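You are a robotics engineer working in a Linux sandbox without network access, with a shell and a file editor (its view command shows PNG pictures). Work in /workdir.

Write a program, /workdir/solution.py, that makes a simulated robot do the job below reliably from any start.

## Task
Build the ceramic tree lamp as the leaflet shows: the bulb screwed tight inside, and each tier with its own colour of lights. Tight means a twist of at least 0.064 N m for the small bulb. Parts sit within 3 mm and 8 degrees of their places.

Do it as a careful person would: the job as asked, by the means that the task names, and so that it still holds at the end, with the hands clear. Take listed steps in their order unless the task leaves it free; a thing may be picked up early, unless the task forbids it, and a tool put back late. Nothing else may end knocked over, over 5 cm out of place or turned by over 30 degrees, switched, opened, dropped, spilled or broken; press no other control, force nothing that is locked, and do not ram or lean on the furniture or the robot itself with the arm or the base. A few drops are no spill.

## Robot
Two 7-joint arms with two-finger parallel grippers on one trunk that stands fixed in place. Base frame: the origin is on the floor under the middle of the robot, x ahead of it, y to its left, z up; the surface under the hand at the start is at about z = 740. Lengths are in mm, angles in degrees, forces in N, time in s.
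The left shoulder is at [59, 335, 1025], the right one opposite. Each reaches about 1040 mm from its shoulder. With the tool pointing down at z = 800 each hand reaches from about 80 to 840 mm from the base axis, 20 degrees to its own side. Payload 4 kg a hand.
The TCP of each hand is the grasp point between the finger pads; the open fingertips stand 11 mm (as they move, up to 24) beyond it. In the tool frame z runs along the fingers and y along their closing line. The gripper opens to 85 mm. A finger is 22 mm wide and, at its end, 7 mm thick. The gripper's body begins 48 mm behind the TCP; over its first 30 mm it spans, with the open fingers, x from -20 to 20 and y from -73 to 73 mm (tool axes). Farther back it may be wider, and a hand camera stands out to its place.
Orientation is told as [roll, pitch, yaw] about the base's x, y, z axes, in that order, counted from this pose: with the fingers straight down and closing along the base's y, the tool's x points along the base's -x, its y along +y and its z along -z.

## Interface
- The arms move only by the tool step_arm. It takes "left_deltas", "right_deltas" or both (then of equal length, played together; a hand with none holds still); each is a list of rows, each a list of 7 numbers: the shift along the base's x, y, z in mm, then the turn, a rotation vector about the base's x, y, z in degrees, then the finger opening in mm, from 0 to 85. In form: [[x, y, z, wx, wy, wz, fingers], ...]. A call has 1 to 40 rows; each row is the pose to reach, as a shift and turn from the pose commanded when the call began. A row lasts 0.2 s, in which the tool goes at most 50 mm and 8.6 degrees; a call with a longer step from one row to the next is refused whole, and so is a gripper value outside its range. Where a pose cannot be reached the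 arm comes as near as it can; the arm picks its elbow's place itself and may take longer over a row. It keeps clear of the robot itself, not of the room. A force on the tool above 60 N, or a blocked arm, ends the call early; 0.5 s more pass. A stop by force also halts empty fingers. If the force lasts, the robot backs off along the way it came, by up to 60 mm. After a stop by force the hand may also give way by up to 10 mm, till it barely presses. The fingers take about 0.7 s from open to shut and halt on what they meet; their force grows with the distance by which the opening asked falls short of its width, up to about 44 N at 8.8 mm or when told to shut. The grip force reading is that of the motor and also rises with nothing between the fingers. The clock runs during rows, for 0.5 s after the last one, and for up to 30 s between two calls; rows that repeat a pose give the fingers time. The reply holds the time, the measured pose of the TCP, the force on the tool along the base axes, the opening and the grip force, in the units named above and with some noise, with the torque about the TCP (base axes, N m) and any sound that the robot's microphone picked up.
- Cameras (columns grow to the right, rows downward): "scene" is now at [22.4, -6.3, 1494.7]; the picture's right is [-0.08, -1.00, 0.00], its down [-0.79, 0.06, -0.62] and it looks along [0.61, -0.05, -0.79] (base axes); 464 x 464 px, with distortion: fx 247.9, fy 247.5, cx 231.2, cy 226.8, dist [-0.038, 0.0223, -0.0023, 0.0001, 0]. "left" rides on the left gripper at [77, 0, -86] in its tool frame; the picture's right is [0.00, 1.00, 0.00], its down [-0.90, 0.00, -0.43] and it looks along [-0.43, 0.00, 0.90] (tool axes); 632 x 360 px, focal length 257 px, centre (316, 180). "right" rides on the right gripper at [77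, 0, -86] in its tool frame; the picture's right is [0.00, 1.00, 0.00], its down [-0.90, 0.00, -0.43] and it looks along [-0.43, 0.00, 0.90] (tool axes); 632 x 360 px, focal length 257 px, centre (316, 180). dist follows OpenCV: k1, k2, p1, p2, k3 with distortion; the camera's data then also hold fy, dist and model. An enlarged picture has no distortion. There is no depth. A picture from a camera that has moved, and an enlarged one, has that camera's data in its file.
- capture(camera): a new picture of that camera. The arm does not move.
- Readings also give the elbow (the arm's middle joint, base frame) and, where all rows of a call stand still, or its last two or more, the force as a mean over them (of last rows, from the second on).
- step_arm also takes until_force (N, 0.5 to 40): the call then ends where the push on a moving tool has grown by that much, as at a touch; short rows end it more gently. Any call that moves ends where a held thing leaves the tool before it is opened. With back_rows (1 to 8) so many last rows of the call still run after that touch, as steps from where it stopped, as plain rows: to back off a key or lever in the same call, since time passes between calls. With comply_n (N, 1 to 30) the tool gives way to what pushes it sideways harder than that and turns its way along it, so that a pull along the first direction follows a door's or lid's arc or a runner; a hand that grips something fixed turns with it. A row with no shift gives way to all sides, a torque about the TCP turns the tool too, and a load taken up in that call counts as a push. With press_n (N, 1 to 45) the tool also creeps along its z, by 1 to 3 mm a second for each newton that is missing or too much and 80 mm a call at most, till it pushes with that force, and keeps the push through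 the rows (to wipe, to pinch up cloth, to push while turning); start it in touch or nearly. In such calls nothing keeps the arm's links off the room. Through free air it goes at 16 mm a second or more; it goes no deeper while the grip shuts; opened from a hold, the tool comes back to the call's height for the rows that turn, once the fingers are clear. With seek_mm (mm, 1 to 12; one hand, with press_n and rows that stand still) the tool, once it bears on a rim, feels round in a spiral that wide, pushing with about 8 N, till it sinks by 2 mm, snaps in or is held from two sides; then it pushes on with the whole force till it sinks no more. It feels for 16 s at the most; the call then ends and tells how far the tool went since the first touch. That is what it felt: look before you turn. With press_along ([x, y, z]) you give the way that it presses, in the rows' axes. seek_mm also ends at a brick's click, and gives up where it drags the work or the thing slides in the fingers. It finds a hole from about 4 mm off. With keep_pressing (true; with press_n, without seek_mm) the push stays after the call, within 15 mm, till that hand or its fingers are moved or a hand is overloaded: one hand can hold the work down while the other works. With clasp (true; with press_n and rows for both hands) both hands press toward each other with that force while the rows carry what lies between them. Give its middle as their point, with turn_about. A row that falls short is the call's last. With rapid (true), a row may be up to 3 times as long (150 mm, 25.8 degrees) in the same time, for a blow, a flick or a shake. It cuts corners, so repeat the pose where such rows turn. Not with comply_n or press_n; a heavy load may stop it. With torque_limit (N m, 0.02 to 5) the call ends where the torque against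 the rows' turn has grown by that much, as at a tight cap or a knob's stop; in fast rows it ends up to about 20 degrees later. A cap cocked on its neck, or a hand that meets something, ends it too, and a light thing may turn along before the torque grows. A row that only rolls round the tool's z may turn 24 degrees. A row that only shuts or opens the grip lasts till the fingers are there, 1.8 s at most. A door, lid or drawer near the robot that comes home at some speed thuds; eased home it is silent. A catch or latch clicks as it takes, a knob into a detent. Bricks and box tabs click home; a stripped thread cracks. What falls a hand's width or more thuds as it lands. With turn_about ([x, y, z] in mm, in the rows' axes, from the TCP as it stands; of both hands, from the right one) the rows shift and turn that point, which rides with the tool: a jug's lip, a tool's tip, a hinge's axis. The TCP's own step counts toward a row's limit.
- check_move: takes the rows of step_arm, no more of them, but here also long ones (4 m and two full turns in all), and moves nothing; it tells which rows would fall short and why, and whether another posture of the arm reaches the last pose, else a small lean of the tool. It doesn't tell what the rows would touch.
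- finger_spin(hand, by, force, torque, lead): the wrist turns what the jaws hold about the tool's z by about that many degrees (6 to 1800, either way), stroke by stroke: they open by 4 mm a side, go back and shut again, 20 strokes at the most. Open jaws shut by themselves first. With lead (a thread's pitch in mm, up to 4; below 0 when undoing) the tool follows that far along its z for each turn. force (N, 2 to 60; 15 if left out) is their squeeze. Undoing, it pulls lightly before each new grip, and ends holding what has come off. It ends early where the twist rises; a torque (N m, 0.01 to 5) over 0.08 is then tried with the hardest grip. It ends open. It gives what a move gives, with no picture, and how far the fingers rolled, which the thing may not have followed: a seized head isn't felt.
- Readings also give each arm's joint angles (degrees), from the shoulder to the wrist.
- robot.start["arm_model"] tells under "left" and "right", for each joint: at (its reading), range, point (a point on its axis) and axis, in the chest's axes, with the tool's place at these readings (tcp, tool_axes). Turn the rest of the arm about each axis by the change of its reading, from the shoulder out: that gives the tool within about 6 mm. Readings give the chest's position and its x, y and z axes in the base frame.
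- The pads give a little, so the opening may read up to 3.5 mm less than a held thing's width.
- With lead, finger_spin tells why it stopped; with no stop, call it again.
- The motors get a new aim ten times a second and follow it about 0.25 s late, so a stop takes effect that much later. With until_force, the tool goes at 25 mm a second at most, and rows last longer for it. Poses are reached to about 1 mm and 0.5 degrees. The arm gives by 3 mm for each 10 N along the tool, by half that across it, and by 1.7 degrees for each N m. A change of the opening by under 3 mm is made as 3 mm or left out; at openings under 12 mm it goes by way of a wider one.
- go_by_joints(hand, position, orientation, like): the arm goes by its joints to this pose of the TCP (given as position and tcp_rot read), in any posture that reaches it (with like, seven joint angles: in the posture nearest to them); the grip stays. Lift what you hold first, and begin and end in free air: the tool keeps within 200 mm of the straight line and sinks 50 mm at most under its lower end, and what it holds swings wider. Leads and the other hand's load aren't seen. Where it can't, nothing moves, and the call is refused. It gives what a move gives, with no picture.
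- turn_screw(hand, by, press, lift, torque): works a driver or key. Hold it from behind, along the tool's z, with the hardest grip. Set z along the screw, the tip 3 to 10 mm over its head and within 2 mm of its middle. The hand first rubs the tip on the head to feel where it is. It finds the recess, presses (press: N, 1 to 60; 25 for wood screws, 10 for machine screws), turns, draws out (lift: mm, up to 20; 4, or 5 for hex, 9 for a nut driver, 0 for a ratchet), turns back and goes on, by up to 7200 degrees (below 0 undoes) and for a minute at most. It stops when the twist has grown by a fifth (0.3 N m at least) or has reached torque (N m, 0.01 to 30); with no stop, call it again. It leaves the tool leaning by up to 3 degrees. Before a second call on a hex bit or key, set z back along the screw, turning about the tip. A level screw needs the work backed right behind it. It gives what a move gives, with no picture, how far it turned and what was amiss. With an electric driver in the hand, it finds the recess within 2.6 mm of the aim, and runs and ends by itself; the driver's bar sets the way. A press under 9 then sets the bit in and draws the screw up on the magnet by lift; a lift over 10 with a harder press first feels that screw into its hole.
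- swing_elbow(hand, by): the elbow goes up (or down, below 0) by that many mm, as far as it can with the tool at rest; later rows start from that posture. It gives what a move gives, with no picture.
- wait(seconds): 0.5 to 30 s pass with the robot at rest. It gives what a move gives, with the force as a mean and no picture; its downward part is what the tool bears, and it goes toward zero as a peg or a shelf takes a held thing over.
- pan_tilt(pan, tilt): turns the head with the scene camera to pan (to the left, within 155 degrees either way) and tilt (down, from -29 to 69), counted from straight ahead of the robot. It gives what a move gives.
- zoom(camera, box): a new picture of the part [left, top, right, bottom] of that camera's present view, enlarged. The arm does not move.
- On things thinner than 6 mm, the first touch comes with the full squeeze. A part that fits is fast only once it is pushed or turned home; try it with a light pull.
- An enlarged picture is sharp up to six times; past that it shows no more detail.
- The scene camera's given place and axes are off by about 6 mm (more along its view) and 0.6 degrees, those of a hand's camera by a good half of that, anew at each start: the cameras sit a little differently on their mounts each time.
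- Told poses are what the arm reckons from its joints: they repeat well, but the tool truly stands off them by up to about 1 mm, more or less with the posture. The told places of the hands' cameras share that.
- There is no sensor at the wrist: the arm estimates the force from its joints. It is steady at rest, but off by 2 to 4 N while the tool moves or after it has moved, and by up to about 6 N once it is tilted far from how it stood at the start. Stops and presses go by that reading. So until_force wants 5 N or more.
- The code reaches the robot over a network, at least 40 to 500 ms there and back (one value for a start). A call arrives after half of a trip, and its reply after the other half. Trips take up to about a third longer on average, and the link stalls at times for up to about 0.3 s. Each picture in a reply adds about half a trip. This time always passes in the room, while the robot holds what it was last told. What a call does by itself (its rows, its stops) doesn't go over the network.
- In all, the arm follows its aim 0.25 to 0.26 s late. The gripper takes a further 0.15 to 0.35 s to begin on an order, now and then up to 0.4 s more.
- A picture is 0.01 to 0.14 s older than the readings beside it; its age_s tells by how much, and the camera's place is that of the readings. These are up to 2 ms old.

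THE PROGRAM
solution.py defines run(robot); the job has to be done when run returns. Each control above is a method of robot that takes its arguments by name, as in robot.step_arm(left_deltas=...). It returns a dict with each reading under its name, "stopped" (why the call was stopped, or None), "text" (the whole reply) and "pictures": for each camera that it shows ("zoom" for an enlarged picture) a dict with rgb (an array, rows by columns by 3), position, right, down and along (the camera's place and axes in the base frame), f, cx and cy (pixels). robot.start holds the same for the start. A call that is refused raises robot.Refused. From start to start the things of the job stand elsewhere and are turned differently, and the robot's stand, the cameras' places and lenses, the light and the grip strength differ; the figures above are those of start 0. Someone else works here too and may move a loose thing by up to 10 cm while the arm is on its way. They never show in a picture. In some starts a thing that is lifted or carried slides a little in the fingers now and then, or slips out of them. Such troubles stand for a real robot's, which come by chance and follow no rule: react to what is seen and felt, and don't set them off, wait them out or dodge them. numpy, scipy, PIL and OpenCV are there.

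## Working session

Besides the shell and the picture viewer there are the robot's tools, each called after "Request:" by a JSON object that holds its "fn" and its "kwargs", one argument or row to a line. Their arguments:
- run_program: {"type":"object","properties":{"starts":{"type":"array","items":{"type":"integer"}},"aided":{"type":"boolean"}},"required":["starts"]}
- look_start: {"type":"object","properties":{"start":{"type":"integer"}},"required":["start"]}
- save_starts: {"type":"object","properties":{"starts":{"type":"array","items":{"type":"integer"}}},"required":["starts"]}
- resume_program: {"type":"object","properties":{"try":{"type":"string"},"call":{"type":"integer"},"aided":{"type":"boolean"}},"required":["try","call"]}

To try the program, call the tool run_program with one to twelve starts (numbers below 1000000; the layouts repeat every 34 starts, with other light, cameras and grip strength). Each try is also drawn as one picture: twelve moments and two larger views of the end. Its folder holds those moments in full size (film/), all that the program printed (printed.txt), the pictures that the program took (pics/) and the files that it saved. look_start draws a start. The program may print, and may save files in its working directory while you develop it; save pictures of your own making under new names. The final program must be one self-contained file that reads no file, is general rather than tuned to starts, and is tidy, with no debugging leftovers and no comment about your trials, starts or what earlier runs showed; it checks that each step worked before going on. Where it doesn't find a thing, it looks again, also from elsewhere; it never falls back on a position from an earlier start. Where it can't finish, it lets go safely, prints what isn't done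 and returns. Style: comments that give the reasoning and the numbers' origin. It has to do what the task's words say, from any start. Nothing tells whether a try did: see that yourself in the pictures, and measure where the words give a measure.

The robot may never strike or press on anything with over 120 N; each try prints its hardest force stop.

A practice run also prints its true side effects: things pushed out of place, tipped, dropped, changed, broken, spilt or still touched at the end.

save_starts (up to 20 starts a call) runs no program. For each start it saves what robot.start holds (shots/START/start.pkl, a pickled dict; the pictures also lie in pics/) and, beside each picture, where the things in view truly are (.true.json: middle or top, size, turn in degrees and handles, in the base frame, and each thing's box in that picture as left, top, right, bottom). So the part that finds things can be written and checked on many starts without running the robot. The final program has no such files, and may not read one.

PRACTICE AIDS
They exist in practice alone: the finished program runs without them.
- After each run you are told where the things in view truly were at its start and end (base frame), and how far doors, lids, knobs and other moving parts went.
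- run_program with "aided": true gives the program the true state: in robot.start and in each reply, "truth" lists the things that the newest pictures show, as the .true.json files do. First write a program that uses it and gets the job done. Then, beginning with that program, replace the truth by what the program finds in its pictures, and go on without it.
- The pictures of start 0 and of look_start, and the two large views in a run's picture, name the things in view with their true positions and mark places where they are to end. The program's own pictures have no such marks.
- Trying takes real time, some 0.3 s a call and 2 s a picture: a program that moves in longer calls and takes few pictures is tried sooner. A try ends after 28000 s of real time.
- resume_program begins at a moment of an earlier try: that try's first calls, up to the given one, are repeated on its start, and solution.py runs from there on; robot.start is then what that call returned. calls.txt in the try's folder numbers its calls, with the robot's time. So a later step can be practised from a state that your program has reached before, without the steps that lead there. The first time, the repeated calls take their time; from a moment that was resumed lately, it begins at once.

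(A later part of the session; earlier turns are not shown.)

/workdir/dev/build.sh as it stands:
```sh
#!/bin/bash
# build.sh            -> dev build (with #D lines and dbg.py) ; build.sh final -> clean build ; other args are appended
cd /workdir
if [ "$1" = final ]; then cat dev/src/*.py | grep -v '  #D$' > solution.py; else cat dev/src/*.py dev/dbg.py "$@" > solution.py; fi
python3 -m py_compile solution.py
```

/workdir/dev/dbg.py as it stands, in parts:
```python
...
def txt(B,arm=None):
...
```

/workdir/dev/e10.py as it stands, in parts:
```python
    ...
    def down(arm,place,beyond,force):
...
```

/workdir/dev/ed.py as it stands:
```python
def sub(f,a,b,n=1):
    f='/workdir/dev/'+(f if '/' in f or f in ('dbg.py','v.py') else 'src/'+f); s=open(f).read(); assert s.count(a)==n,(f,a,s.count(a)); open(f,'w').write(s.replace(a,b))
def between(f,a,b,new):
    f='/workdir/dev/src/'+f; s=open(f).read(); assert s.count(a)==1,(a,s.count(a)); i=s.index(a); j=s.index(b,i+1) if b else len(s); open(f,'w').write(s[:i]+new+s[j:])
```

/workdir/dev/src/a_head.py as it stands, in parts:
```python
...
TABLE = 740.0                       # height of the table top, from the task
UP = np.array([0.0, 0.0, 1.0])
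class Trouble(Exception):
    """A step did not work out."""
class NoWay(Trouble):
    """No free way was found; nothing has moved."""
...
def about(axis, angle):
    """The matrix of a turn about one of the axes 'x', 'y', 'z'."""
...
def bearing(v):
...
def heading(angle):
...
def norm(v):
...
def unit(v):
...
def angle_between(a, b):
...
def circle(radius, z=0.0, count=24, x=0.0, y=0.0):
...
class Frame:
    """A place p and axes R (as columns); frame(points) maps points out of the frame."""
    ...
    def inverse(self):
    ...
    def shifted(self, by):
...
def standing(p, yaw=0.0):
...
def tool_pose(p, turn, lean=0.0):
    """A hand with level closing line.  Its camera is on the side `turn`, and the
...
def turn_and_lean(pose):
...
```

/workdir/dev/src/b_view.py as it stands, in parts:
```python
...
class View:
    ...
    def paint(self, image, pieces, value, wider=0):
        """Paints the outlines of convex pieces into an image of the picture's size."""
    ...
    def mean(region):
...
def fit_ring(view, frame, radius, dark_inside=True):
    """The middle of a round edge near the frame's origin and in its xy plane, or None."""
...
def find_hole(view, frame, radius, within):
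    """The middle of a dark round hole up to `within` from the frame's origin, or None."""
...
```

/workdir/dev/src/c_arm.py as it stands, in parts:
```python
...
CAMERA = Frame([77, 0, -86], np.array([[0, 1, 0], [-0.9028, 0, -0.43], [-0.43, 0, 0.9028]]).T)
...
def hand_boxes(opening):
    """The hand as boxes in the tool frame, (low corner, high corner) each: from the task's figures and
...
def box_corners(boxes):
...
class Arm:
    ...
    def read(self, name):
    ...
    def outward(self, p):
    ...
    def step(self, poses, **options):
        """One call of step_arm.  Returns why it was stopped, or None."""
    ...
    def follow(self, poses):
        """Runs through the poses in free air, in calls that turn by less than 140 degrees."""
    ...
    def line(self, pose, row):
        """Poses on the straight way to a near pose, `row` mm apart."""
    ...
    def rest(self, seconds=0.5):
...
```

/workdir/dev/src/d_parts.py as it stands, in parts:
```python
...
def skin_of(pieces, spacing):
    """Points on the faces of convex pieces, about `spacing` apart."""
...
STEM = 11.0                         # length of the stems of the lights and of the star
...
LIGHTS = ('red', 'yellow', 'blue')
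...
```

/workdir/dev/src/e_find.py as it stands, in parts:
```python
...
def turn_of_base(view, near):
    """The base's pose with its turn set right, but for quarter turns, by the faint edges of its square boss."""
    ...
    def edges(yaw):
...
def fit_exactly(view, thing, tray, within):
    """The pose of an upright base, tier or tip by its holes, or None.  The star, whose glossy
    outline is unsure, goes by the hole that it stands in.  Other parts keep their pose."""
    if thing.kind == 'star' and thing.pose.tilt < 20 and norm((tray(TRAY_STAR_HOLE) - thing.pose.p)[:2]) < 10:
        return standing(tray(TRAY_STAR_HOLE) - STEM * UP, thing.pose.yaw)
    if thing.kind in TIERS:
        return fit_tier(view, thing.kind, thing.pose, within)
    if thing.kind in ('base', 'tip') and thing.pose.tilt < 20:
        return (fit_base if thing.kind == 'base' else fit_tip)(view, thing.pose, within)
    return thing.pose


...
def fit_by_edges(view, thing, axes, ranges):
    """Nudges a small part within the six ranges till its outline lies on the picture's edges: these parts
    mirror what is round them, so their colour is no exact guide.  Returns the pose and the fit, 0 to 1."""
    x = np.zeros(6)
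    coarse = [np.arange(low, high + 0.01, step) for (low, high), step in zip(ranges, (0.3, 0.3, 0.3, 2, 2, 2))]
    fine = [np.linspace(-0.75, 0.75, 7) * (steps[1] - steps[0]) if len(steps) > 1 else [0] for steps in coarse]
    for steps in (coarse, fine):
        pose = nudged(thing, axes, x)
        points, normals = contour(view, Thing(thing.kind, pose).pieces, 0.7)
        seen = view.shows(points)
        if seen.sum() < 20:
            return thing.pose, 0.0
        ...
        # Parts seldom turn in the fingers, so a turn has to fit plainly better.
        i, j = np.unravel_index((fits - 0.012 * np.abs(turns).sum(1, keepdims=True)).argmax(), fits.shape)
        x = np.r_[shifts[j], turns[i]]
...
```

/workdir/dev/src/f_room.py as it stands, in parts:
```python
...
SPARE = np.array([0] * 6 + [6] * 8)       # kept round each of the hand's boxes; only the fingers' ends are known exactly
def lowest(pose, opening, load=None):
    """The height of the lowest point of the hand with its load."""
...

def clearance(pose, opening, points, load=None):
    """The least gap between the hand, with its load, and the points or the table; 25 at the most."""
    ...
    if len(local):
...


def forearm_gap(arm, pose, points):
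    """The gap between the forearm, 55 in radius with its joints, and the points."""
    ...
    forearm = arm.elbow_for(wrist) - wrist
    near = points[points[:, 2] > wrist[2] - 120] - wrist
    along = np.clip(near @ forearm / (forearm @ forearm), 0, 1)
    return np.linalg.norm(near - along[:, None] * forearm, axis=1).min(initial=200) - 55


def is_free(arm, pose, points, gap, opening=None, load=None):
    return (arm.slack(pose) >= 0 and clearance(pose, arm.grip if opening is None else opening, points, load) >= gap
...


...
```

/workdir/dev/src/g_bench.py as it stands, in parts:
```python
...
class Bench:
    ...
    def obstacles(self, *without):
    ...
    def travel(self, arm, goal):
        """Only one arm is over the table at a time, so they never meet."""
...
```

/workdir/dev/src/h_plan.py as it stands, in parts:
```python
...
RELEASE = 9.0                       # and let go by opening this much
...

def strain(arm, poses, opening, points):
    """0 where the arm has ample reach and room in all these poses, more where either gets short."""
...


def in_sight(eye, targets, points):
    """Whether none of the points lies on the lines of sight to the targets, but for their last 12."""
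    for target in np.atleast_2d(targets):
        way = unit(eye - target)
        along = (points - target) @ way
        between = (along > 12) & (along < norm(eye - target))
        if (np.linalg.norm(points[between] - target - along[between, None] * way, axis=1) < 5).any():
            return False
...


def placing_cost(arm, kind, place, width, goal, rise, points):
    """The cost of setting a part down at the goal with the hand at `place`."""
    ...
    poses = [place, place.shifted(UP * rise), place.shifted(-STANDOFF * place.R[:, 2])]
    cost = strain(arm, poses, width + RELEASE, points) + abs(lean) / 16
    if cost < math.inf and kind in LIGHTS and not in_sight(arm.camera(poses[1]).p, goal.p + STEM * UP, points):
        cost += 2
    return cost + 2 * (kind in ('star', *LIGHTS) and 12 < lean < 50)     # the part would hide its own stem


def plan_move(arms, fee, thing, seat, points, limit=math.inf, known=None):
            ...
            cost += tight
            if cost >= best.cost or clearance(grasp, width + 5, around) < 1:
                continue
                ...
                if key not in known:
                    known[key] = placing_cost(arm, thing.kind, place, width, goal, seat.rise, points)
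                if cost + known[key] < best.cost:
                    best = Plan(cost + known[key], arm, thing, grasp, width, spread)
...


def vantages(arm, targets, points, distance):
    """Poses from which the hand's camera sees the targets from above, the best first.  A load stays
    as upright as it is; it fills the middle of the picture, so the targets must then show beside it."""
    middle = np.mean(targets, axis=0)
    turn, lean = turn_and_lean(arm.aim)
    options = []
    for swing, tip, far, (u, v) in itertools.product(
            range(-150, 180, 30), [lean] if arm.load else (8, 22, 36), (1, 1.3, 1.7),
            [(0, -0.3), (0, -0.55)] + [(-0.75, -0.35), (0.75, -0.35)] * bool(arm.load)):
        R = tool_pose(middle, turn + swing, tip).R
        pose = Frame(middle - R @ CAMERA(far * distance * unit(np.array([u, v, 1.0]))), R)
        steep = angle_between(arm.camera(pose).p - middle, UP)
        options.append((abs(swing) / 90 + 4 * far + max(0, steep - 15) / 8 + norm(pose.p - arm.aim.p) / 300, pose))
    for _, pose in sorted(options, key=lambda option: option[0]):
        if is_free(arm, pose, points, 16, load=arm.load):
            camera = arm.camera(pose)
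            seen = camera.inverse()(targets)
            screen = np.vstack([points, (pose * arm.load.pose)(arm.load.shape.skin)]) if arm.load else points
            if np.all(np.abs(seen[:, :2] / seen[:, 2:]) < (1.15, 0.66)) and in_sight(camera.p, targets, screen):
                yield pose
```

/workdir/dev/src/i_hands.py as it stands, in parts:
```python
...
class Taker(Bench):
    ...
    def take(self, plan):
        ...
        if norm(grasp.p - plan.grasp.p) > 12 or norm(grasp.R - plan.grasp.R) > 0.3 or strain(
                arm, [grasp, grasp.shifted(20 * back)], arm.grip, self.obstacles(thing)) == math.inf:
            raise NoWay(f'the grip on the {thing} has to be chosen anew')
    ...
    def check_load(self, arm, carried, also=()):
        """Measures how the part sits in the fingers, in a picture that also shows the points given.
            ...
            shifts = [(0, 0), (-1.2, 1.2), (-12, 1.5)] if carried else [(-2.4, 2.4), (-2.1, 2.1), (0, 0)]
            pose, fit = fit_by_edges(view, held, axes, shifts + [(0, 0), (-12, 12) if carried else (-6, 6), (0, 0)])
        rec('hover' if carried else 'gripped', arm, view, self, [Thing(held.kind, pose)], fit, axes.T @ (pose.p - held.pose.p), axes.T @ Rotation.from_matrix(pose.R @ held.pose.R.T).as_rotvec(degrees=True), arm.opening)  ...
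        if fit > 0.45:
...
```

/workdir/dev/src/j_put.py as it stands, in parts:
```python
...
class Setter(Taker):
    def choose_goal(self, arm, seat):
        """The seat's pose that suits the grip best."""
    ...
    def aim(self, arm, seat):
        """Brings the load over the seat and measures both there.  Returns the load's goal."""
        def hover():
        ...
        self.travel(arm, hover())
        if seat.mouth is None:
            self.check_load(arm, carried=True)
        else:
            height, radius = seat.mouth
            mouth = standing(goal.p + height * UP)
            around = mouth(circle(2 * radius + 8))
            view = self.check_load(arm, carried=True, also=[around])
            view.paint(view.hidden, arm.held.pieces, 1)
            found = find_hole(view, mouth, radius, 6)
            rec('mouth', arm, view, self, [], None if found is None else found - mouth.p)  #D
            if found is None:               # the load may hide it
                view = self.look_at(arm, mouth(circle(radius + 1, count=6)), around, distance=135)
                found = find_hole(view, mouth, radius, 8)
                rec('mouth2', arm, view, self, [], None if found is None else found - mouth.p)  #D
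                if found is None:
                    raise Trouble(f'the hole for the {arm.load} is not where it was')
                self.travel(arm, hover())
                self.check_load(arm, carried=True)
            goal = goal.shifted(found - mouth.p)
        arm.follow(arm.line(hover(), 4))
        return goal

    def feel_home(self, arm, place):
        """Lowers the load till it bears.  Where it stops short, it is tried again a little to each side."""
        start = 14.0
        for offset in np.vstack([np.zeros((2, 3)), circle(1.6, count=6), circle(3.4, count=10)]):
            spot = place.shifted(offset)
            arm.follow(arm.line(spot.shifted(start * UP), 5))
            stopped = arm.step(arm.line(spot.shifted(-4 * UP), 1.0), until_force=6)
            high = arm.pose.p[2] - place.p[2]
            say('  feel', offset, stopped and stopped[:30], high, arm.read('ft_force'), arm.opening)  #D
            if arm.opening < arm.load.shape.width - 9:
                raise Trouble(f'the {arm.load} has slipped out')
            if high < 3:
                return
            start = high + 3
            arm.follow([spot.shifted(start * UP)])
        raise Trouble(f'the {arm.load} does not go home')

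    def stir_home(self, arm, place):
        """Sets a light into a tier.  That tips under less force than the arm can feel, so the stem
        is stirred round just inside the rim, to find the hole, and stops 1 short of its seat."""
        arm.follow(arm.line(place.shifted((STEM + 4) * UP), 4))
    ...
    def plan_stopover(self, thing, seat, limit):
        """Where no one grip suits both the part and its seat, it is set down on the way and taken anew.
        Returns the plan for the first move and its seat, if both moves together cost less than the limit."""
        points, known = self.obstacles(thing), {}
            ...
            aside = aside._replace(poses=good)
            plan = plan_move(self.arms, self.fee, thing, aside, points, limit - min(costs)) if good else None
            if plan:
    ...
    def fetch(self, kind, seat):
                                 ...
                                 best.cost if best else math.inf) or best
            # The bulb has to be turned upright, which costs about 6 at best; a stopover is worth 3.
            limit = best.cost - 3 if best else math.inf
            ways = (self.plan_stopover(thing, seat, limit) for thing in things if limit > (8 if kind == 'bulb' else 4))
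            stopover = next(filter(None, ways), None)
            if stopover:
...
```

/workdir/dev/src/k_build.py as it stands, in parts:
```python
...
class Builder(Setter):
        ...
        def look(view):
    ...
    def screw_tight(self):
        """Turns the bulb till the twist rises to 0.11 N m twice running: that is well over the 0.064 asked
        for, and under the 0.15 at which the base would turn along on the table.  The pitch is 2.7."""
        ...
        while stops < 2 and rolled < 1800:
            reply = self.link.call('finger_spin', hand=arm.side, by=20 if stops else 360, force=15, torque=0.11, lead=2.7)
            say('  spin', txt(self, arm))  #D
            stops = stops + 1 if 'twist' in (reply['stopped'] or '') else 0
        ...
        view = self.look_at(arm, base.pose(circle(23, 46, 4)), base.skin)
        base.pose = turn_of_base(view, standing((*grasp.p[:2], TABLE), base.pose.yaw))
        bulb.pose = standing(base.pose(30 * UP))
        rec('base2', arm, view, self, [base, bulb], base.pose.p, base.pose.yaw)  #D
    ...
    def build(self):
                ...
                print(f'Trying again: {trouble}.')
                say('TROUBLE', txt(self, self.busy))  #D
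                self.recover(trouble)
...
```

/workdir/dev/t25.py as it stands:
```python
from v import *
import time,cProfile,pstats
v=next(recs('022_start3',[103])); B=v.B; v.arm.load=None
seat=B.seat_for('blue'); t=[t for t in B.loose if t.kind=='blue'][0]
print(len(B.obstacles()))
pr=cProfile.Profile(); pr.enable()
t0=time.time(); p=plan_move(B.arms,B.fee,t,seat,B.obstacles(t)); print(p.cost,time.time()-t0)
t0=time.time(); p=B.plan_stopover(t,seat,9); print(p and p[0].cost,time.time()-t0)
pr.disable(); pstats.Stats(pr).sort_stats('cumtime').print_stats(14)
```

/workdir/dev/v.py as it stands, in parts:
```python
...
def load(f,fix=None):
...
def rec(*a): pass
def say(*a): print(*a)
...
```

```bash
cd /workdir/dev; python3 - <<'E'
from ed import *
between('f_room.py','def clearance','def forearm_gap','''def clearance(pose, opening, points, enough, load=None):
    """The least gap between the hand, with its load, and the points or the table; `enough` at the most."""
    boxes = hand_boxes(round(opening))
    gaps = [enough, lowest(pose, opening, load) - TABLE]
    x, y, z = local = pose.R.T @ points.T - (pose.p @ pose.R)[:, None]
    for group in (slice(0, 6), slice(6, 9), slice(9, None)):            # small groups have few points near them
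        low, high = boxes[group, 0].min(0) - enough - 6, boxes[group, 1].max(0) + enough + 6
        near = local[:, (z > low[2]) & (z < high[2]) & (x > low[0]) & (x < high[0]) & (abs(y) < high[1])].T[:, None]
        if len(near):
            outside = np.maximum(np.maximum(boxes[group, 0] - near, near - boxes[group, 1]), 0)
            gaps.append((np.sqrt((outside ** 2).sum(2).min(0)) - SPARE[group]).min())
    if load:
        held = pose * load.pose
        x, y, z = held.R.T @ points.T - (held.p @ held.R)[:, None]
        beside, beyond = np.sqrt(x * x + y * y) - load.shape.radius, np.maximum(-z, z - load.shape.height)
        gaps.append(math.sqrt((np.maximum(beside, 0) ** 2 + np.maximum(beyond, 0) ** 2).min()))
    return min(gaps)


''')
between('f_room.py','def is_free',None,'''def is_free(arm, pose, points, gap, slack=0.0):
    """Whether the arm reaches the pose and keeps this gap there, with its fingers and load as they are."""
    return (arm.slack(pose) >= slack and clearance(pose, arm.grip, points, gap, arm.load) >= gap
            and forearm_gap(arm, pose, points) >= 10)


def route(arm, goal, points):
    """A free way to the goal: up, across and down.  It is as low and straight as can be, so that a
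    thing that slips out has not far to fall; else it bends, or passes things more closely."""
    start = arm.aim
    slack = min(-2, arm.slack(start), arm.slack(goal)) - 3

    def at_level(pose, z):
        return pose.shifted(UP * max(0, z - pose.p[2]))

    def is_open(a, b, gap):
        if norm((a.p - b.p)[:2]) + norm(a.R - b.R) < 1e-6:      # straight up or down, as tight as the end is
            gap = clearance(min(a, b, key=lambda pose: pose.p[2]), arm.grip, points, gap + 2, arm.load) - 2
        return all(is_free(arm, pose, points, gap, slack) for pose in arm.between(a, b, 3))

    # A loose part, 60 high at the most, may have been moved into the way unseen.
    level = max(min(start.p[2], goal.p[2]),
                *(pose.p[2] + TABLE + 66 - lowest(pose, arm.grip, arm.load) for pose in (start, goal)))
    direct = arm.between(start, goal)
    turn, lean = turn_and_lean(direct[(len(direct) - 1) // 2])
    middle = (start.p + goal.p) / 2
    bends = [(0, None)] + [(0.6 * abs(far), tool_pose(middle - far * heading(arm.outward(middle)), turn, np.clip(lean, -10, 25)))
                           for far in (70, -70, 150, -150, 240)]
    bends += [(100, end.shifted(80 * heading(way))) for end in (start, goal) for way in range(0, 360, 45)]
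    ways = [(rise + cost + 30 * (12 - gap), level + rise, bend, gap)
            for rise in range(0, 360, 16) for cost, bend in bends for gap in (12, 7)]
    for _, z, bend, gap in sorted(ways, key=lambda way: way[0]):
        stops = [start, *(at_level(pose, z) for pose in (start, bend, goal) if pose), goal]
        legs = [(a, b) for a, b in itertools.pairwise(stops) if norm(a.p - b.p) + norm(a.R - b.R) > 1e-6]
        if all(is_free(arm, stop, points, gap, slack) for stop in stops[1:-1]) and all(is_open(*leg, gap) for leg in legs):
            return [pose for a, b in legs for pose in (*arm.between(a, b), b)][:-1]
    raise NoWay(f'the {arm.side} arm has no free way')
''')
sub('f_room.py','''    near = points[points[:, 2] > wrist[2] - 120] - wrist
''','''    near = points[points[:, 2] > min(wrist[2], wrist[2] + forearm[2]) - 80] - wrist
''')
between('h_plan.py','def strain','def in_sight','''def strain(arm, poses, opening, points, leeway=0.0):
    """0 where the arm has ample reach and room in all these poses, more where either gets short, and
    infinite past the limits.  Those are drawn tight for plans, and have some leeway for what is found there."""
    slack = min(arm.slack(pose) for pose in poses)
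    if slack < 1 - 5 * leeway:
        return math.inf
    gap = math.inf
    for pose in poses:
        gap = min(gap, clearance(pose, opening, points, 6), forearm_gap(arm, pose, points) - 15)
        if gap < 1.5 - 1.4 * leeway:
            return math.inf
    return max(0, 12 - slack) / 6 + (6 - gap) / 2


''')
sub('h_plan.py','def placing_cost(arm, kind, place, width, goal, rise, points):','def placing_cost(arm, kind, place, width, goal, rise, points, leeway=0.0):')
sub('h_plan.py','''    cost = strain(arm, poses, width + RELEASE, points) + abs(lean) / 16
    if cost < math.inf and kind in LIGHTS and not in_sight(arm.camera(poses[1]).p, goal.p + STEM * UP, points):
        cost += 2
''','''    cost = strain(arm, poses, width + RELEASE, points, leeway) + abs(lean) / 16
    if cost < math.inf and kind in LIGHTS:
        cost += 2 * (not in_sight(arm.camera(poses[1]).p, goal.p + STEM * UP, points))
        cost += arm.slack(poses[1].shifted(35 * UP)) < 0                # it can't come in over the tree
''')
sub('h_plan.py','clearance(grasp, width + 5, around) < 1','clearance(grasp, width + 5, around, 1) < 1')
sub('h_plan.py','''    for target in np.atleast_2d(targets):
        way = unit(eye - target)
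        along = (points - target) @ way
        between = (along > 12) & (along < norm(eye - target))
''','''    for target in np.atleast_2d(targets):
        way = unit(eye - target)
        along = points @ way - target @ way
        between = (along > 12) & (along < norm(eye - target))
''')
between('h_plan.py','def vantages',None,'''def vantages(arm, targets, points, distance):
    """Poses from which the hand's camera sees the targets from above, the best first."""
    middle = np.mean(targets, axis=0)
    turn = turn_and_lean(arm.aim)[0]
    options = []
    for swing, lean, far, high in itertools.product(range(-150, 180, 30), (8, 22, 36), (1, 1.3, 1.7), (0.3, 0.55)):
        R = tool_pose(middle, turn + swing, lean).R
        pose = Frame(middle - R @ CAMERA(far * distance * unit(np.array([0, -high, 1.0]))), R)
        steep = angle_between(arm.camera(pose).p - middle, UP)
        options.append((abs(swing) / 90 + 4 * far + max(0, steep - 15) / 8 + norm(pose.p - arm.aim.p) / 300, pose))
    for _, pose in sorted(options, key=lambda option: option[0]):
        if is_free(arm, pose, points, 16):
            camera = arm.camera(pose)
            seen = camera.inverse()(targets)
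            if np.all(np.abs(seen[:, :2] / seen[:, 2:]) < (1.15, 0.66)) and in_sight(camera.p, targets, points):
                yield pose


def peeps(arm, targets, points):
    """Poses near the present one, and turned alike, from which the camera sees the targets past the load."""
    axes = about('z', turn_and_lean(arm.aim)[0])
    fingers = skin_of(box_corners(hand_boxes(round(arm.opening))[:8]), 4)
    screen = np.vstack([arm.load.pose(arm.load.shape.skin), fingers])
    for shift in sorted(itertools.product((0, -20, 20, -40, 40), (0, -35, 35, -55, 55), (0, 20, 40)), key=norm)[1:]:
        pose = arm.aim.shifted(axes @ shift)
        seen = arm.camera(pose).inverse()(targets)
        if (np.all(np.abs(seen[:, :2] / seen[:, 2:]) < (1.1, 0.62)) and is_free(arm, pose, points, 12, -4)
                and in_sight(arm.camera(pose).p, targets, np.vstack([points, pose(screen)]))):
            yield pose
''')
sub('i_hands.py',"arm.grip, self.obstacles(thing)) == math.inf","arm.grip, self.obstacles(thing), leeway=1) == math.inf")
sub('i_hands.py',"""            pose, fit = fit_by_edges(view, held, axes, shifts + [(0, 0), (-12, 12) if carried else (-6, 6), (0, 0)])
""","""            pose, fit = fit_by_edges(view, held, axes, shifts + [(0, 0), (-12 * carried, 12 * carried), (0, 0)])
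""")
sub('e_find.py','fits - 0.012 *','fits - 0.02 *')
sub('e_find.py','''    """The pose of an upright base, tier or tip by its holes, or None.  The star, whose glossy
    outline is unsure, goes by the hole that it stands in.  Other parts keep their pose."""
''','''    """The pose of an upright base, tier or tip by its holes, or None.  The star, whose glossy outline is
    unsure, goes by the hole that it stands in, and the bulb by its edges.  Other parts keep their pose."""
    if thing.kind == 'bulb':
        ranges = [(-6, 6), (-2.1, 2.1), (0, 0), (0, 0), (0, 0), (-4, 4)]
        pose, fit = fit_by_edges(view, thing, about('z', bearing(thing.pose.R[:, 2])), ranges)
        return pose if fit > 0.4 else None
''')
sub('j_put.py',"goal, seat.rise, points)\n","goal, seat.rise, points, leeway=1)\n")
between('j_put.py',"        if seat.mouth is None:\n","    def feel_home",'''        if seat.mouth is None:
            self.check_load(arm, carried=True)
        else:
            height, radius = seat.mouth
            mouth = standing(goal.p + height * UP)
            around = mouth(circle(2 * radius + 8))
            view = self.check_load(arm, carried=True, also=[around])
            view.paint(view.hidden, arm.held.pieces, 1)
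            found = find_hole(view, mouth, radius, 6)
            rec('mouth', arm, view, self, [], None if found is None else found - mouth.p)  #D
            if found is None:               # the load or a finger may hide it
                for pose in itertools.islice(peeps(arm, mouth(circle(1.6 * radius, count=8)), self.obstacles()), 0, 5, 4):
                    self.travel(arm, pose)
                    arm.rest()
                    found = find_hole(view := arm.look(around), mouth, radius, 8)
                    rec('mouth2', arm, view, self, [], None if found is None else found - mouth.p)  #D
                    if found is not None:
                        break
                else:
                    raise Trouble(f'the hole for the {arm.load} is not where it was')
                self.travel(arm, hover())
                self.check_load(arm, carried=True)
            goal = goal.shifted(found - mouth.p)
        arm.follow(arm.line(hover(), 4))
        return goal

''')
between('j_put.py',"        start = 14.0\n","    def stir_home",'''        start = 14.0
        for offset in np.vstack([np.zeros(3), circle(1.7, count=6)[[0, 3, 1, 4, 2, 5]], circle(3.4, count=10)]):
            spot = place.shifted(offset)
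            arm.follow(arm.line(spot.shifted(start * UP), 5))
            stopped = arm.step(arm.line(spot.shifted(-6 * UP), 1.0), until_force=6)
            high = arm.pose.p[2] - place.p[2]
            say('  feel', offset, stopped and stopped[:30], high, arm.read('ft_force'), arm.opening)  #D
            if arm.opening < arm.load.shape.width - 9:
                raise Trouble(f'the {arm.load} has slipped out')
            if high < -4:
                raise Trouble(f'nothing bears the {arm.load} in its place')
            if high < 3:
                return
            start = high + 3
            arm.follow([spot.shifted(start * UP)])
        raise Trouble(f'the {arm.load} does not go home')

''')
sub('j_put.py','''        Returns the plan for the first move and its seat, if both moves together cost less than the limit."""''','''        Returns the plan for the first move and its seat, if either move costs less than the limit."""''')
sub('j_put.py','aside, points, limit - min(costs)) if good','aside, points, limit) if good')
sub('j_put.py','''            # The bulb has to be turned upright, which costs about 6 at best; a stopover is worth 3.
            limit = best.cost - 3 if best else math.inf
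            ways = (self.plan_stopover(thing, seat, limit) for thing in things if limit > (8 if kind == 'bulb' else 4))
''','''            # Turning a part upright costs about 7 at best.  A stopover has to be plainly better.
            limit = best.cost - 2.5 if best else math.inf
            ways = (self.plan_stopover(thing, seat, limit) for thing in things if limit > 4 + 5 * (thing.pose.tilt > 20))
''')
sub('k_build.py',"rises to 0.11 N m","rises to 0.1 N m")
sub('k_build.py',"by=20 if stops else 360, force=15, torque=0.11","by=12 if stops else 360, force=15, torque=0.1")
sub('k_build.py',"""        base.pose = turn_of_base(view, standing((*grasp.p[:2], TABLE), base.pose.yaw))
""","""        rim = fit_ring(view, standing(base.pose(20 * UP)), 60.5, dark_inside=False)
        base.pose = turn_of_base(view, base.pose if rim is None else standing(rim - 20 * UP, base.pose.yaw))
""")
sub('k_build.py',"say('  spin', txt(self, arm))","say('  spin', arm.pose.p, arm.pose.yaw, reply['fingers rolled'], reply['stopped'])")
sub('k_build.py',"say('TROUBLE', txt(self, self.busy))","say('TROUBLE', self.busy and (self.busy.pose.p, self.busy.opening))")
E
python3 t25.py | cut -c1-150 | head -16; ./build.sh
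```

```text
17514
8.865063493253633 1.6160848140716553
1.3707132871068293 3.140054941177368
         6152345 function calls (6051577 primitive calls) in 4.756 seconds

   Ordered by: cumulative time
   List reduced from 142 to 14 due to restriction <14>

   ncalls  tottime  percall  cumtime  percall filename:lineno(function)
        3    0.128    0.043    4.752    1.584 /workdir/dev/src/h_plan.py:71(plan_move)
     8911    0.019    0.000    3.894    0.000 /workdir/dev/src/h_plan.py:33(strain)
        1    0.000    0.000    3.140    3.140 /workdir/dev/src/j_put.py:123(plan_stopover)
131628/30860    0.027    0.000    2.275    0.000 {built-in method builtins.min}
    33294    0.185    0.000    2.262    0.000 /workdir/dev/src/c_arm.py:86(slack)
    42083    0.016    0.000    2.261    0.000 /workdir/dev/src/h_plan.py:36(<genexpr>)
     7708    0.988    0.000    1.365    0.000 /workdir/dev/src/f_room.py:13(clearance)
```

```bash
cd /workdir/dev; python3 - <<'E'
from ed import *
between('j_put.py',"    def aim(self","    def feel_home",'''    def aim(self, arm, seat):
        """Brings the load over the seat and measures both there.  Returns the load's goal."""
        def hover():
            return (goal * arm.load.pose.inverse()).shifted(seat.rise * UP)

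        goal = self.choose_goal(arm, seat)
        say('put', arm.load, goal.p, np.array(turn_and_lean(hover())))  #D
        self.travel(arm, hover())
        if seat.mouth is None:
            self.check_load(arm, carried=True)
        else:
            height, radius = seat.mouth
            mouth = standing(goal.p + height * UP)
            around = mouth(circle(2 * radius + 8))
            view = self.check_load(arm, carried=True, also=[around])
            view.paint(view.hidden, arm.held.pieces, 1)
            found = find_hole(view, mouth, radius, 6)
            rec('mouth', arm, view, self, [], None if found is None else found - mouth.p)  #D
            if found is None:               # the load or a finger may hide it
                found = self.peep(arm, mouth, radius, around)
                self.travel(arm, hover())
                self.check_load(arm, carried=True)
            goal = goal.shifted(found - mouth.p)
        arm.follow(arm.line(hover(), 4))
        return goal

    def peep(self, arm, mouth, radius, around):
        """Looks for the mouth from a little aside.  If no such view can be had, the last measurement stands."""
        poses = list(itertools.islice(peeps(arm, mouth(circle(1.3 * radius, count=8)), self.obstacles()), 0, 5, 4))
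        for pose in poses:
            self.travel(arm, pose)
            arm.rest()
            view = arm.look(around)
            found = find_hole(view, mouth, radius, 8)
            rec('mouth2', arm, view, self, [], None if found is None else found - mouth.p)  #D
            if found is not None:
                return found
        if poses:
            raise Trouble(f'the hole for the {arm.load} is not where it was')
        return mouth.p

''')
E
./build.sh
```

```text
(no output)
```

Request:
{"fn": "run_program", "kwargs": {
  "starts": [9,11,1,2]
}}

```text
start 9: the program ran to its end; ended at 886 s after 599 calls; force stops 0; side effects: none; picture: runs/023_start9/film.png
truly, at the start (base frame, mm): lamp base middle [605.0, -112.0, 763.0], turned -130.0 degrees; large tree tier middle [776.0, -4.0, 770.0], turned -140.0 degrees; red twist light middle [654.0, 146.0, 758.0], turned -139.0 degrees; red twist light middle [631.0, -253.0, 758.0], turned 46.0 degrees; red twist light middle [395.0, -200.0, 758.0], turned -83.0 degrees; medium tree tier middle [506.0, -254.0, 769.0], turned -134.0 degrees; yellow twist light middle [442.0, 6.0, 758.0], turned 162.0 degrees; yellow twist light middle [477.0, 39.0, 758.0], turned -104.0 degrees; yellow twist light middle [383.0, -40.0, 758.0], turned -44.0 degrees; yellow twist light middle [828.0, 94.0, 758.0], turned 140.0 degrees; small tree tier middle [374.0, -302.0, 768.0], turned -131.0 degrees; blue twist light middle [668.0, 216.0, 758.0], turned -59.0 degrees; blue twist light middle [507.0, 80.0, 758.0], turned -29.0 degrees; tree tip middle [710.0, 121.0, 761.0], turned -145.0 degrees; star middle [403.0, -130.0, 774.0], turned -135.0 degrees; small bulb middle [750.0, -164.0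, 751.0], turned -135.0 degrees
truly, at the end (base frame, mm): lamp base middle [604.0, -112.0, 763.0], turned -142.0 degrees; large tree tier middle [604.0, -113.0, 804.0], turned -142.0 degrees; red twist light middle [648.0, -168.0, 801.0], turned -80.0 degrees; red twist light middle [549.0, -156.0, 801.0], turned 44.0 degrees; red twist light middle [659.0, -69.0, 801.0], turned -69.0 degrees; red twist light middle [561.0, -58.0, 801.0], turned 179.0 degrees; medium tree tier middle [605.0, -113.0, 851.0], turned -142.0 degrees; yellow twist light middle [657.0, -119.0, 849.0], turned -166.0 degrees; yellow twist light middle [599.0, -164.0, 849.0], turned -165.0 degrees; yellow twist light middle [554.0, -106.0, 849.0], turned -89.0 degrees; yellow twist light middle [611.0, -61.0, 849.0], turned 20.0 degrees; small tree tier middle [606.0, -113.0, 896.0], turned -142.0 degrees; blue twist light middle [583.0, -85.0, 895.0], turned -89.0 degrees; blue twist light middle [578.0, -135.0, 895.0], turned -28.0 degrees; blue twist light middle [628.0, -142.0, 895.0], turned -88.0 degrees; blue twist light middle [634.0, -91.0, 895.0], turned 42.0 degrees

start 11: the program ran to its end; ended at 979 s after 592 calls; force stops 0; side effects: none; picture: runs/023_start11/film.png
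truly, at the start (base frame, mm): lamp base middle [468.0, 267.0, 763.0], turned -92.0 degrees; large tree tier middle [523.0, 443.0, 770.0], turned -86.0 degrees; red twist light middle [466.0, 553.0, 758.0], turned 128.0 degrees; red twist light middle [597.0, 262.0, 758.0], turned 147.0 degrees; red twist light middle [258.0, 43.0, 758.0], turned -44.0 degrees; medium tree tier middle [497.0, 101.0, 769.0], turned -6.0 degrees; yellow twist light middle [398.0, 373.0, 758.0], turned -103.0 degrees; yellow twist light middle [247.0, 88.0, 758.0], turned 113.0 degrees; yellow twist light middle [255.0, 200.0, 758.0], turned 90.0 degrees; small tree tier middle [351.0, -4.0, 768.0], turned -84.0 degrees; blue twist light middle [261.0, 480.0, 758.0], turned 116.0 degrees; blue twist light middle [290.0, -85.0, 758.0], turned 28.0 degrees; blue twist light middle [584.0, 213.0, 758.0], turned -156.0 degrees; blue twist light middle [439.0, -11.0, 758.0], turned -90.0 degrees; tree tip middle [374.0, 565.0, 761.0], turned 11.0 degrees; star middle [327.0, 93.0, 774.0], turned -90.0 degrees
truly, at the end (base frame, mm): lamp base middle [468.0, 268.0, 763.0], turned -99.0 degrees; large tree tier middle [469.0, 268.0, 804.0], turned -99.0 degrees; red twist light middle [538.0, 257.0, 801.0], turned 115.0 degrees; red twist light middle [480.0, 337.0, 801.0], turned -168.0 degrees; red twist light middle [458.0, 199.0, 801.0], turned 89.0 degrees; red twist light middle [400.0, 279.0, 801.0], turned -44.0 degrees; medium tree tier middle [469.0, 268.0, 851.0], turned -9.0 degrees; yellow twist light middle [438.0, 310.0, 849.0], turned -147.0 degrees; yellow twist light middle [427.0, 237.0, 849.0], turned 34.0 degrees; yellow twist light middle [499.0, 226.0, 849.0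], turned 64.0 degrees; small tree tier middle [468.0, 267.0, 896.0], turned -99.0 degrees; blue twist light middle [463.0, 231.0, 895.0], turned -24.0 degrees; blue twist light middle [474.0, 302.0, 895.0], turned -18.0 degrees; blue twist light middle [433.0, 272.0, 895.0], turned -158.0 degrees; blue twist light middle [504.0, 261.0, 895.0], turned -60.0 degrees; tree tip middle [371.0, 564.0, 761.0], turned 11.0 degrees

start 1: the program ran to its end; ended at 1019 s after 510 calls; force stops 0; side effects: none; picture: runs/023_start1/film.png
truly, at the start (base frame, mm): lamp base middle [721.0, -227.0, 763.0], turned -39.0 degrees; large tree tier middle [865.0, -80.0, 770.0], turned 42.0 degrees; red twist light middle [694.0, 72.0, 758.0], turned -16.0 degrees; red twist light middle [508.0, -63.0, 758.0], turned 168.0 degrees; red twist light middle [455.0, -136.0, 758.0], turned -176.0 degrees; red twist light middle [627.0, -176.0, 758.0], turned -147.0 degrees; medium tree tier middle [556.0, -350.0, 769.0], turned 148.0 degrees; yellow twist light middle [546.0, -18.0, 758.0], turned 104.0 degrees; yellow twist light middle [392.0, -179.0, 758.0], turned -74.0 degrees; yellow twist light middle [585.0, -8.0, 758.0], turned -23.0 degrees; yellow twist light middle [616.0, -258.0, 758.0], turned 114.0 degrees; small tree tier middle [358.0, -308.0, 768.0], turned -134.0 degrees; blue twist light middle [689.0, 124.0, 758.0], turned 21.0 degrees; blue twist light middle [331.0, -238.0, 758.0], turned 65.0 degrees; blue twist light middle [754.0, 106.0, 758.0], turned -158.0 degrees; blue twist light middle [494.0, -430.0, 758.0], turned 144.0 degrees
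truly, at the end (base frame, mm): lamp base middle [719.0, -224.0, 763.0], turned -48.0 degrees; large tree tier middle [719.0, -224.0, 804.0], turned 42.0 degrees; red twist light middle [771.0, -178.0, 801.0], turned 2.0 degrees; red twist light middle [673.0, -172.0, 801.0], turned 136.0 degrees; red twist light middle [765.0, -277.0, 801.0], turned -176.0 degrees; red twist light middle [667.0, -270.0, 801.0], turned -133.0 degrees; medium tree tier middle [719.0, -224.0, 851.0], turned 132.0 degrees; yellow twist light middle [667.0, -221.0, 849.0], turned 74.0 degrees; yellow twist light middle [722.0, -173.0, 849.0], turned -148.0 degrees; yellow twist light middle [717.0, -276.0, 849.0], turned -67.0 degrees; yellow twist light middle [771.0, -227.0, 849.0], turned 132.0 degrees; small tree tier middle [720.0, -224.0, 896.0], turned -47.0 degrees; blue twist light middle [746.0, -199.0, 895.0], turned 17.0 degrees; blue twist light middle [695.0, -197.0, 895.0], turned -179.0 degrees; blue twist light middle [754.0, 106.0, 758.0], turned -158.0 degrees; blue twist light middle [693.0, -248.0, 895.0], turned -176.0 degrees

start 2: the program ran to its end; ended at 889 s after 594 calls; force stops 0; side effects: none; picture: runs/023_start2/film.png
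truly, at the start (base frame, mm): lamp base middle [689.0, -187.0, 763.0], turned -135.0 degrees; large tree tier middle [852.0, -88.0, 770.0], turned -134.0 degrees; red twist light middle [775.0, 142.0, 758.0], turned 101.0 degrees; red twist light middle [474.0, -91.0, 758.0], turned 55.0 degrees; red twist light middle [352.0, -287.0, 758.0], turned 6.0 degrees; red twist light middle [807.0, -198.0, 758.0], turned -80.0 degrees; medium tree tier middle [573.0, -301.0, 769.0], turned -127.0 degrees; yellow twist light middle [729.0, -287.0, 758.0], turned 75.0 degrees; yellow twist light middle [624.0, 49.0, 758.0], turned 87.0 degrees; yellow twist light middle [587.0, -173.0, 758.0], turned 114.0 degrees; yellow twist light middle [540.0, -28.0, 758.0], turned 155.0 degrees; small tree tier middle [433.0, -356.0, 768.0], turned -64.0 degrees; blue twist light middle [577.0, 11.0, 758.0], turned -101.0 degrees; blue twist light middle [366.0, -223.0, 758.0], turned -53.0 degrees; blue twist light middle [428.0, -247.0, 758.0], turned 85.0 degrees; blue twist light middle [389.0, -203.0, 758.0], turned -74.0 degrees
truly, at the end (base frame, mm): lamp base middle [690.0, -185.0, 763.0], turned -141.0 degrees; large tree tier middle [690.0, -185.0, 804.0], turned -141.0 degrees; red twist light middle [647.0, -131.0, 801.0], turned 89.0 degrees; red twist light middle [636.0, -229.0, 801.0], turned 55.0 degrees; red twist light middle [734.0, -240.0, 801.0], turned -88.0 degrees; red twist light middle [745.0, -142.0, 801.0], turned -53.0 degrees; medium tree tier middle [691.0, -185.0, 851.0], turned -141.0 degrees; yellow twist light middle [685.0, -237.0, 849.0], turned 61.0 degrees; yellow twist light middle [696.0, -134.0, 849.0], turned 13.0 degrees; yellow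 twist light middle [743.0, -191.0, 849.0], turned 157.0 degrees; yellow twist light middle [639.0, -180.0, 849.0], turned 125.0 degrees; small tree tier middle [691.0, -185.0, 896.0], turned -51.0 degrees; blue twist light middle [714.0, -213.0, 895.0], turned -178.0 degrees; blue twist light middle [719.0, -162.0, 895.0], turned 159.0 degrees; blue twist light middle [663.0, -208.0, 895.0], turned 118.0 degrees; blue twist light middle [668.0, -157.0, 895.0], turned 47.0 degrees
```

```bash
cd /workdir; ls runs | tail -20; wc -l dev/src/*.py
```

```text
012_start49
012_start56
012_start9
015_start11
015_start9
016_start3
017_start3
018_start3
019_start9
020_start1
020_start11
020_start2
020_start9
021_start9
022_start3
022_start9
023_start1
023_start11
023_start2
023_start9
  111 dev/src/a_head.py
  259 dev/src/b_view.py
  194 dev/src/c_arm.py
  115 dev/src/d_parts.py
  220 dev/src/e_find.py
   77 dev/src/f_room.py
  238 dev/src/g_bench.py
  129 dev/src/h_plan.py
  111 dev/src/i_hands.py
  169 dev/src/j_put.py
  200 dev/src/k_build.py
 1823 total
```

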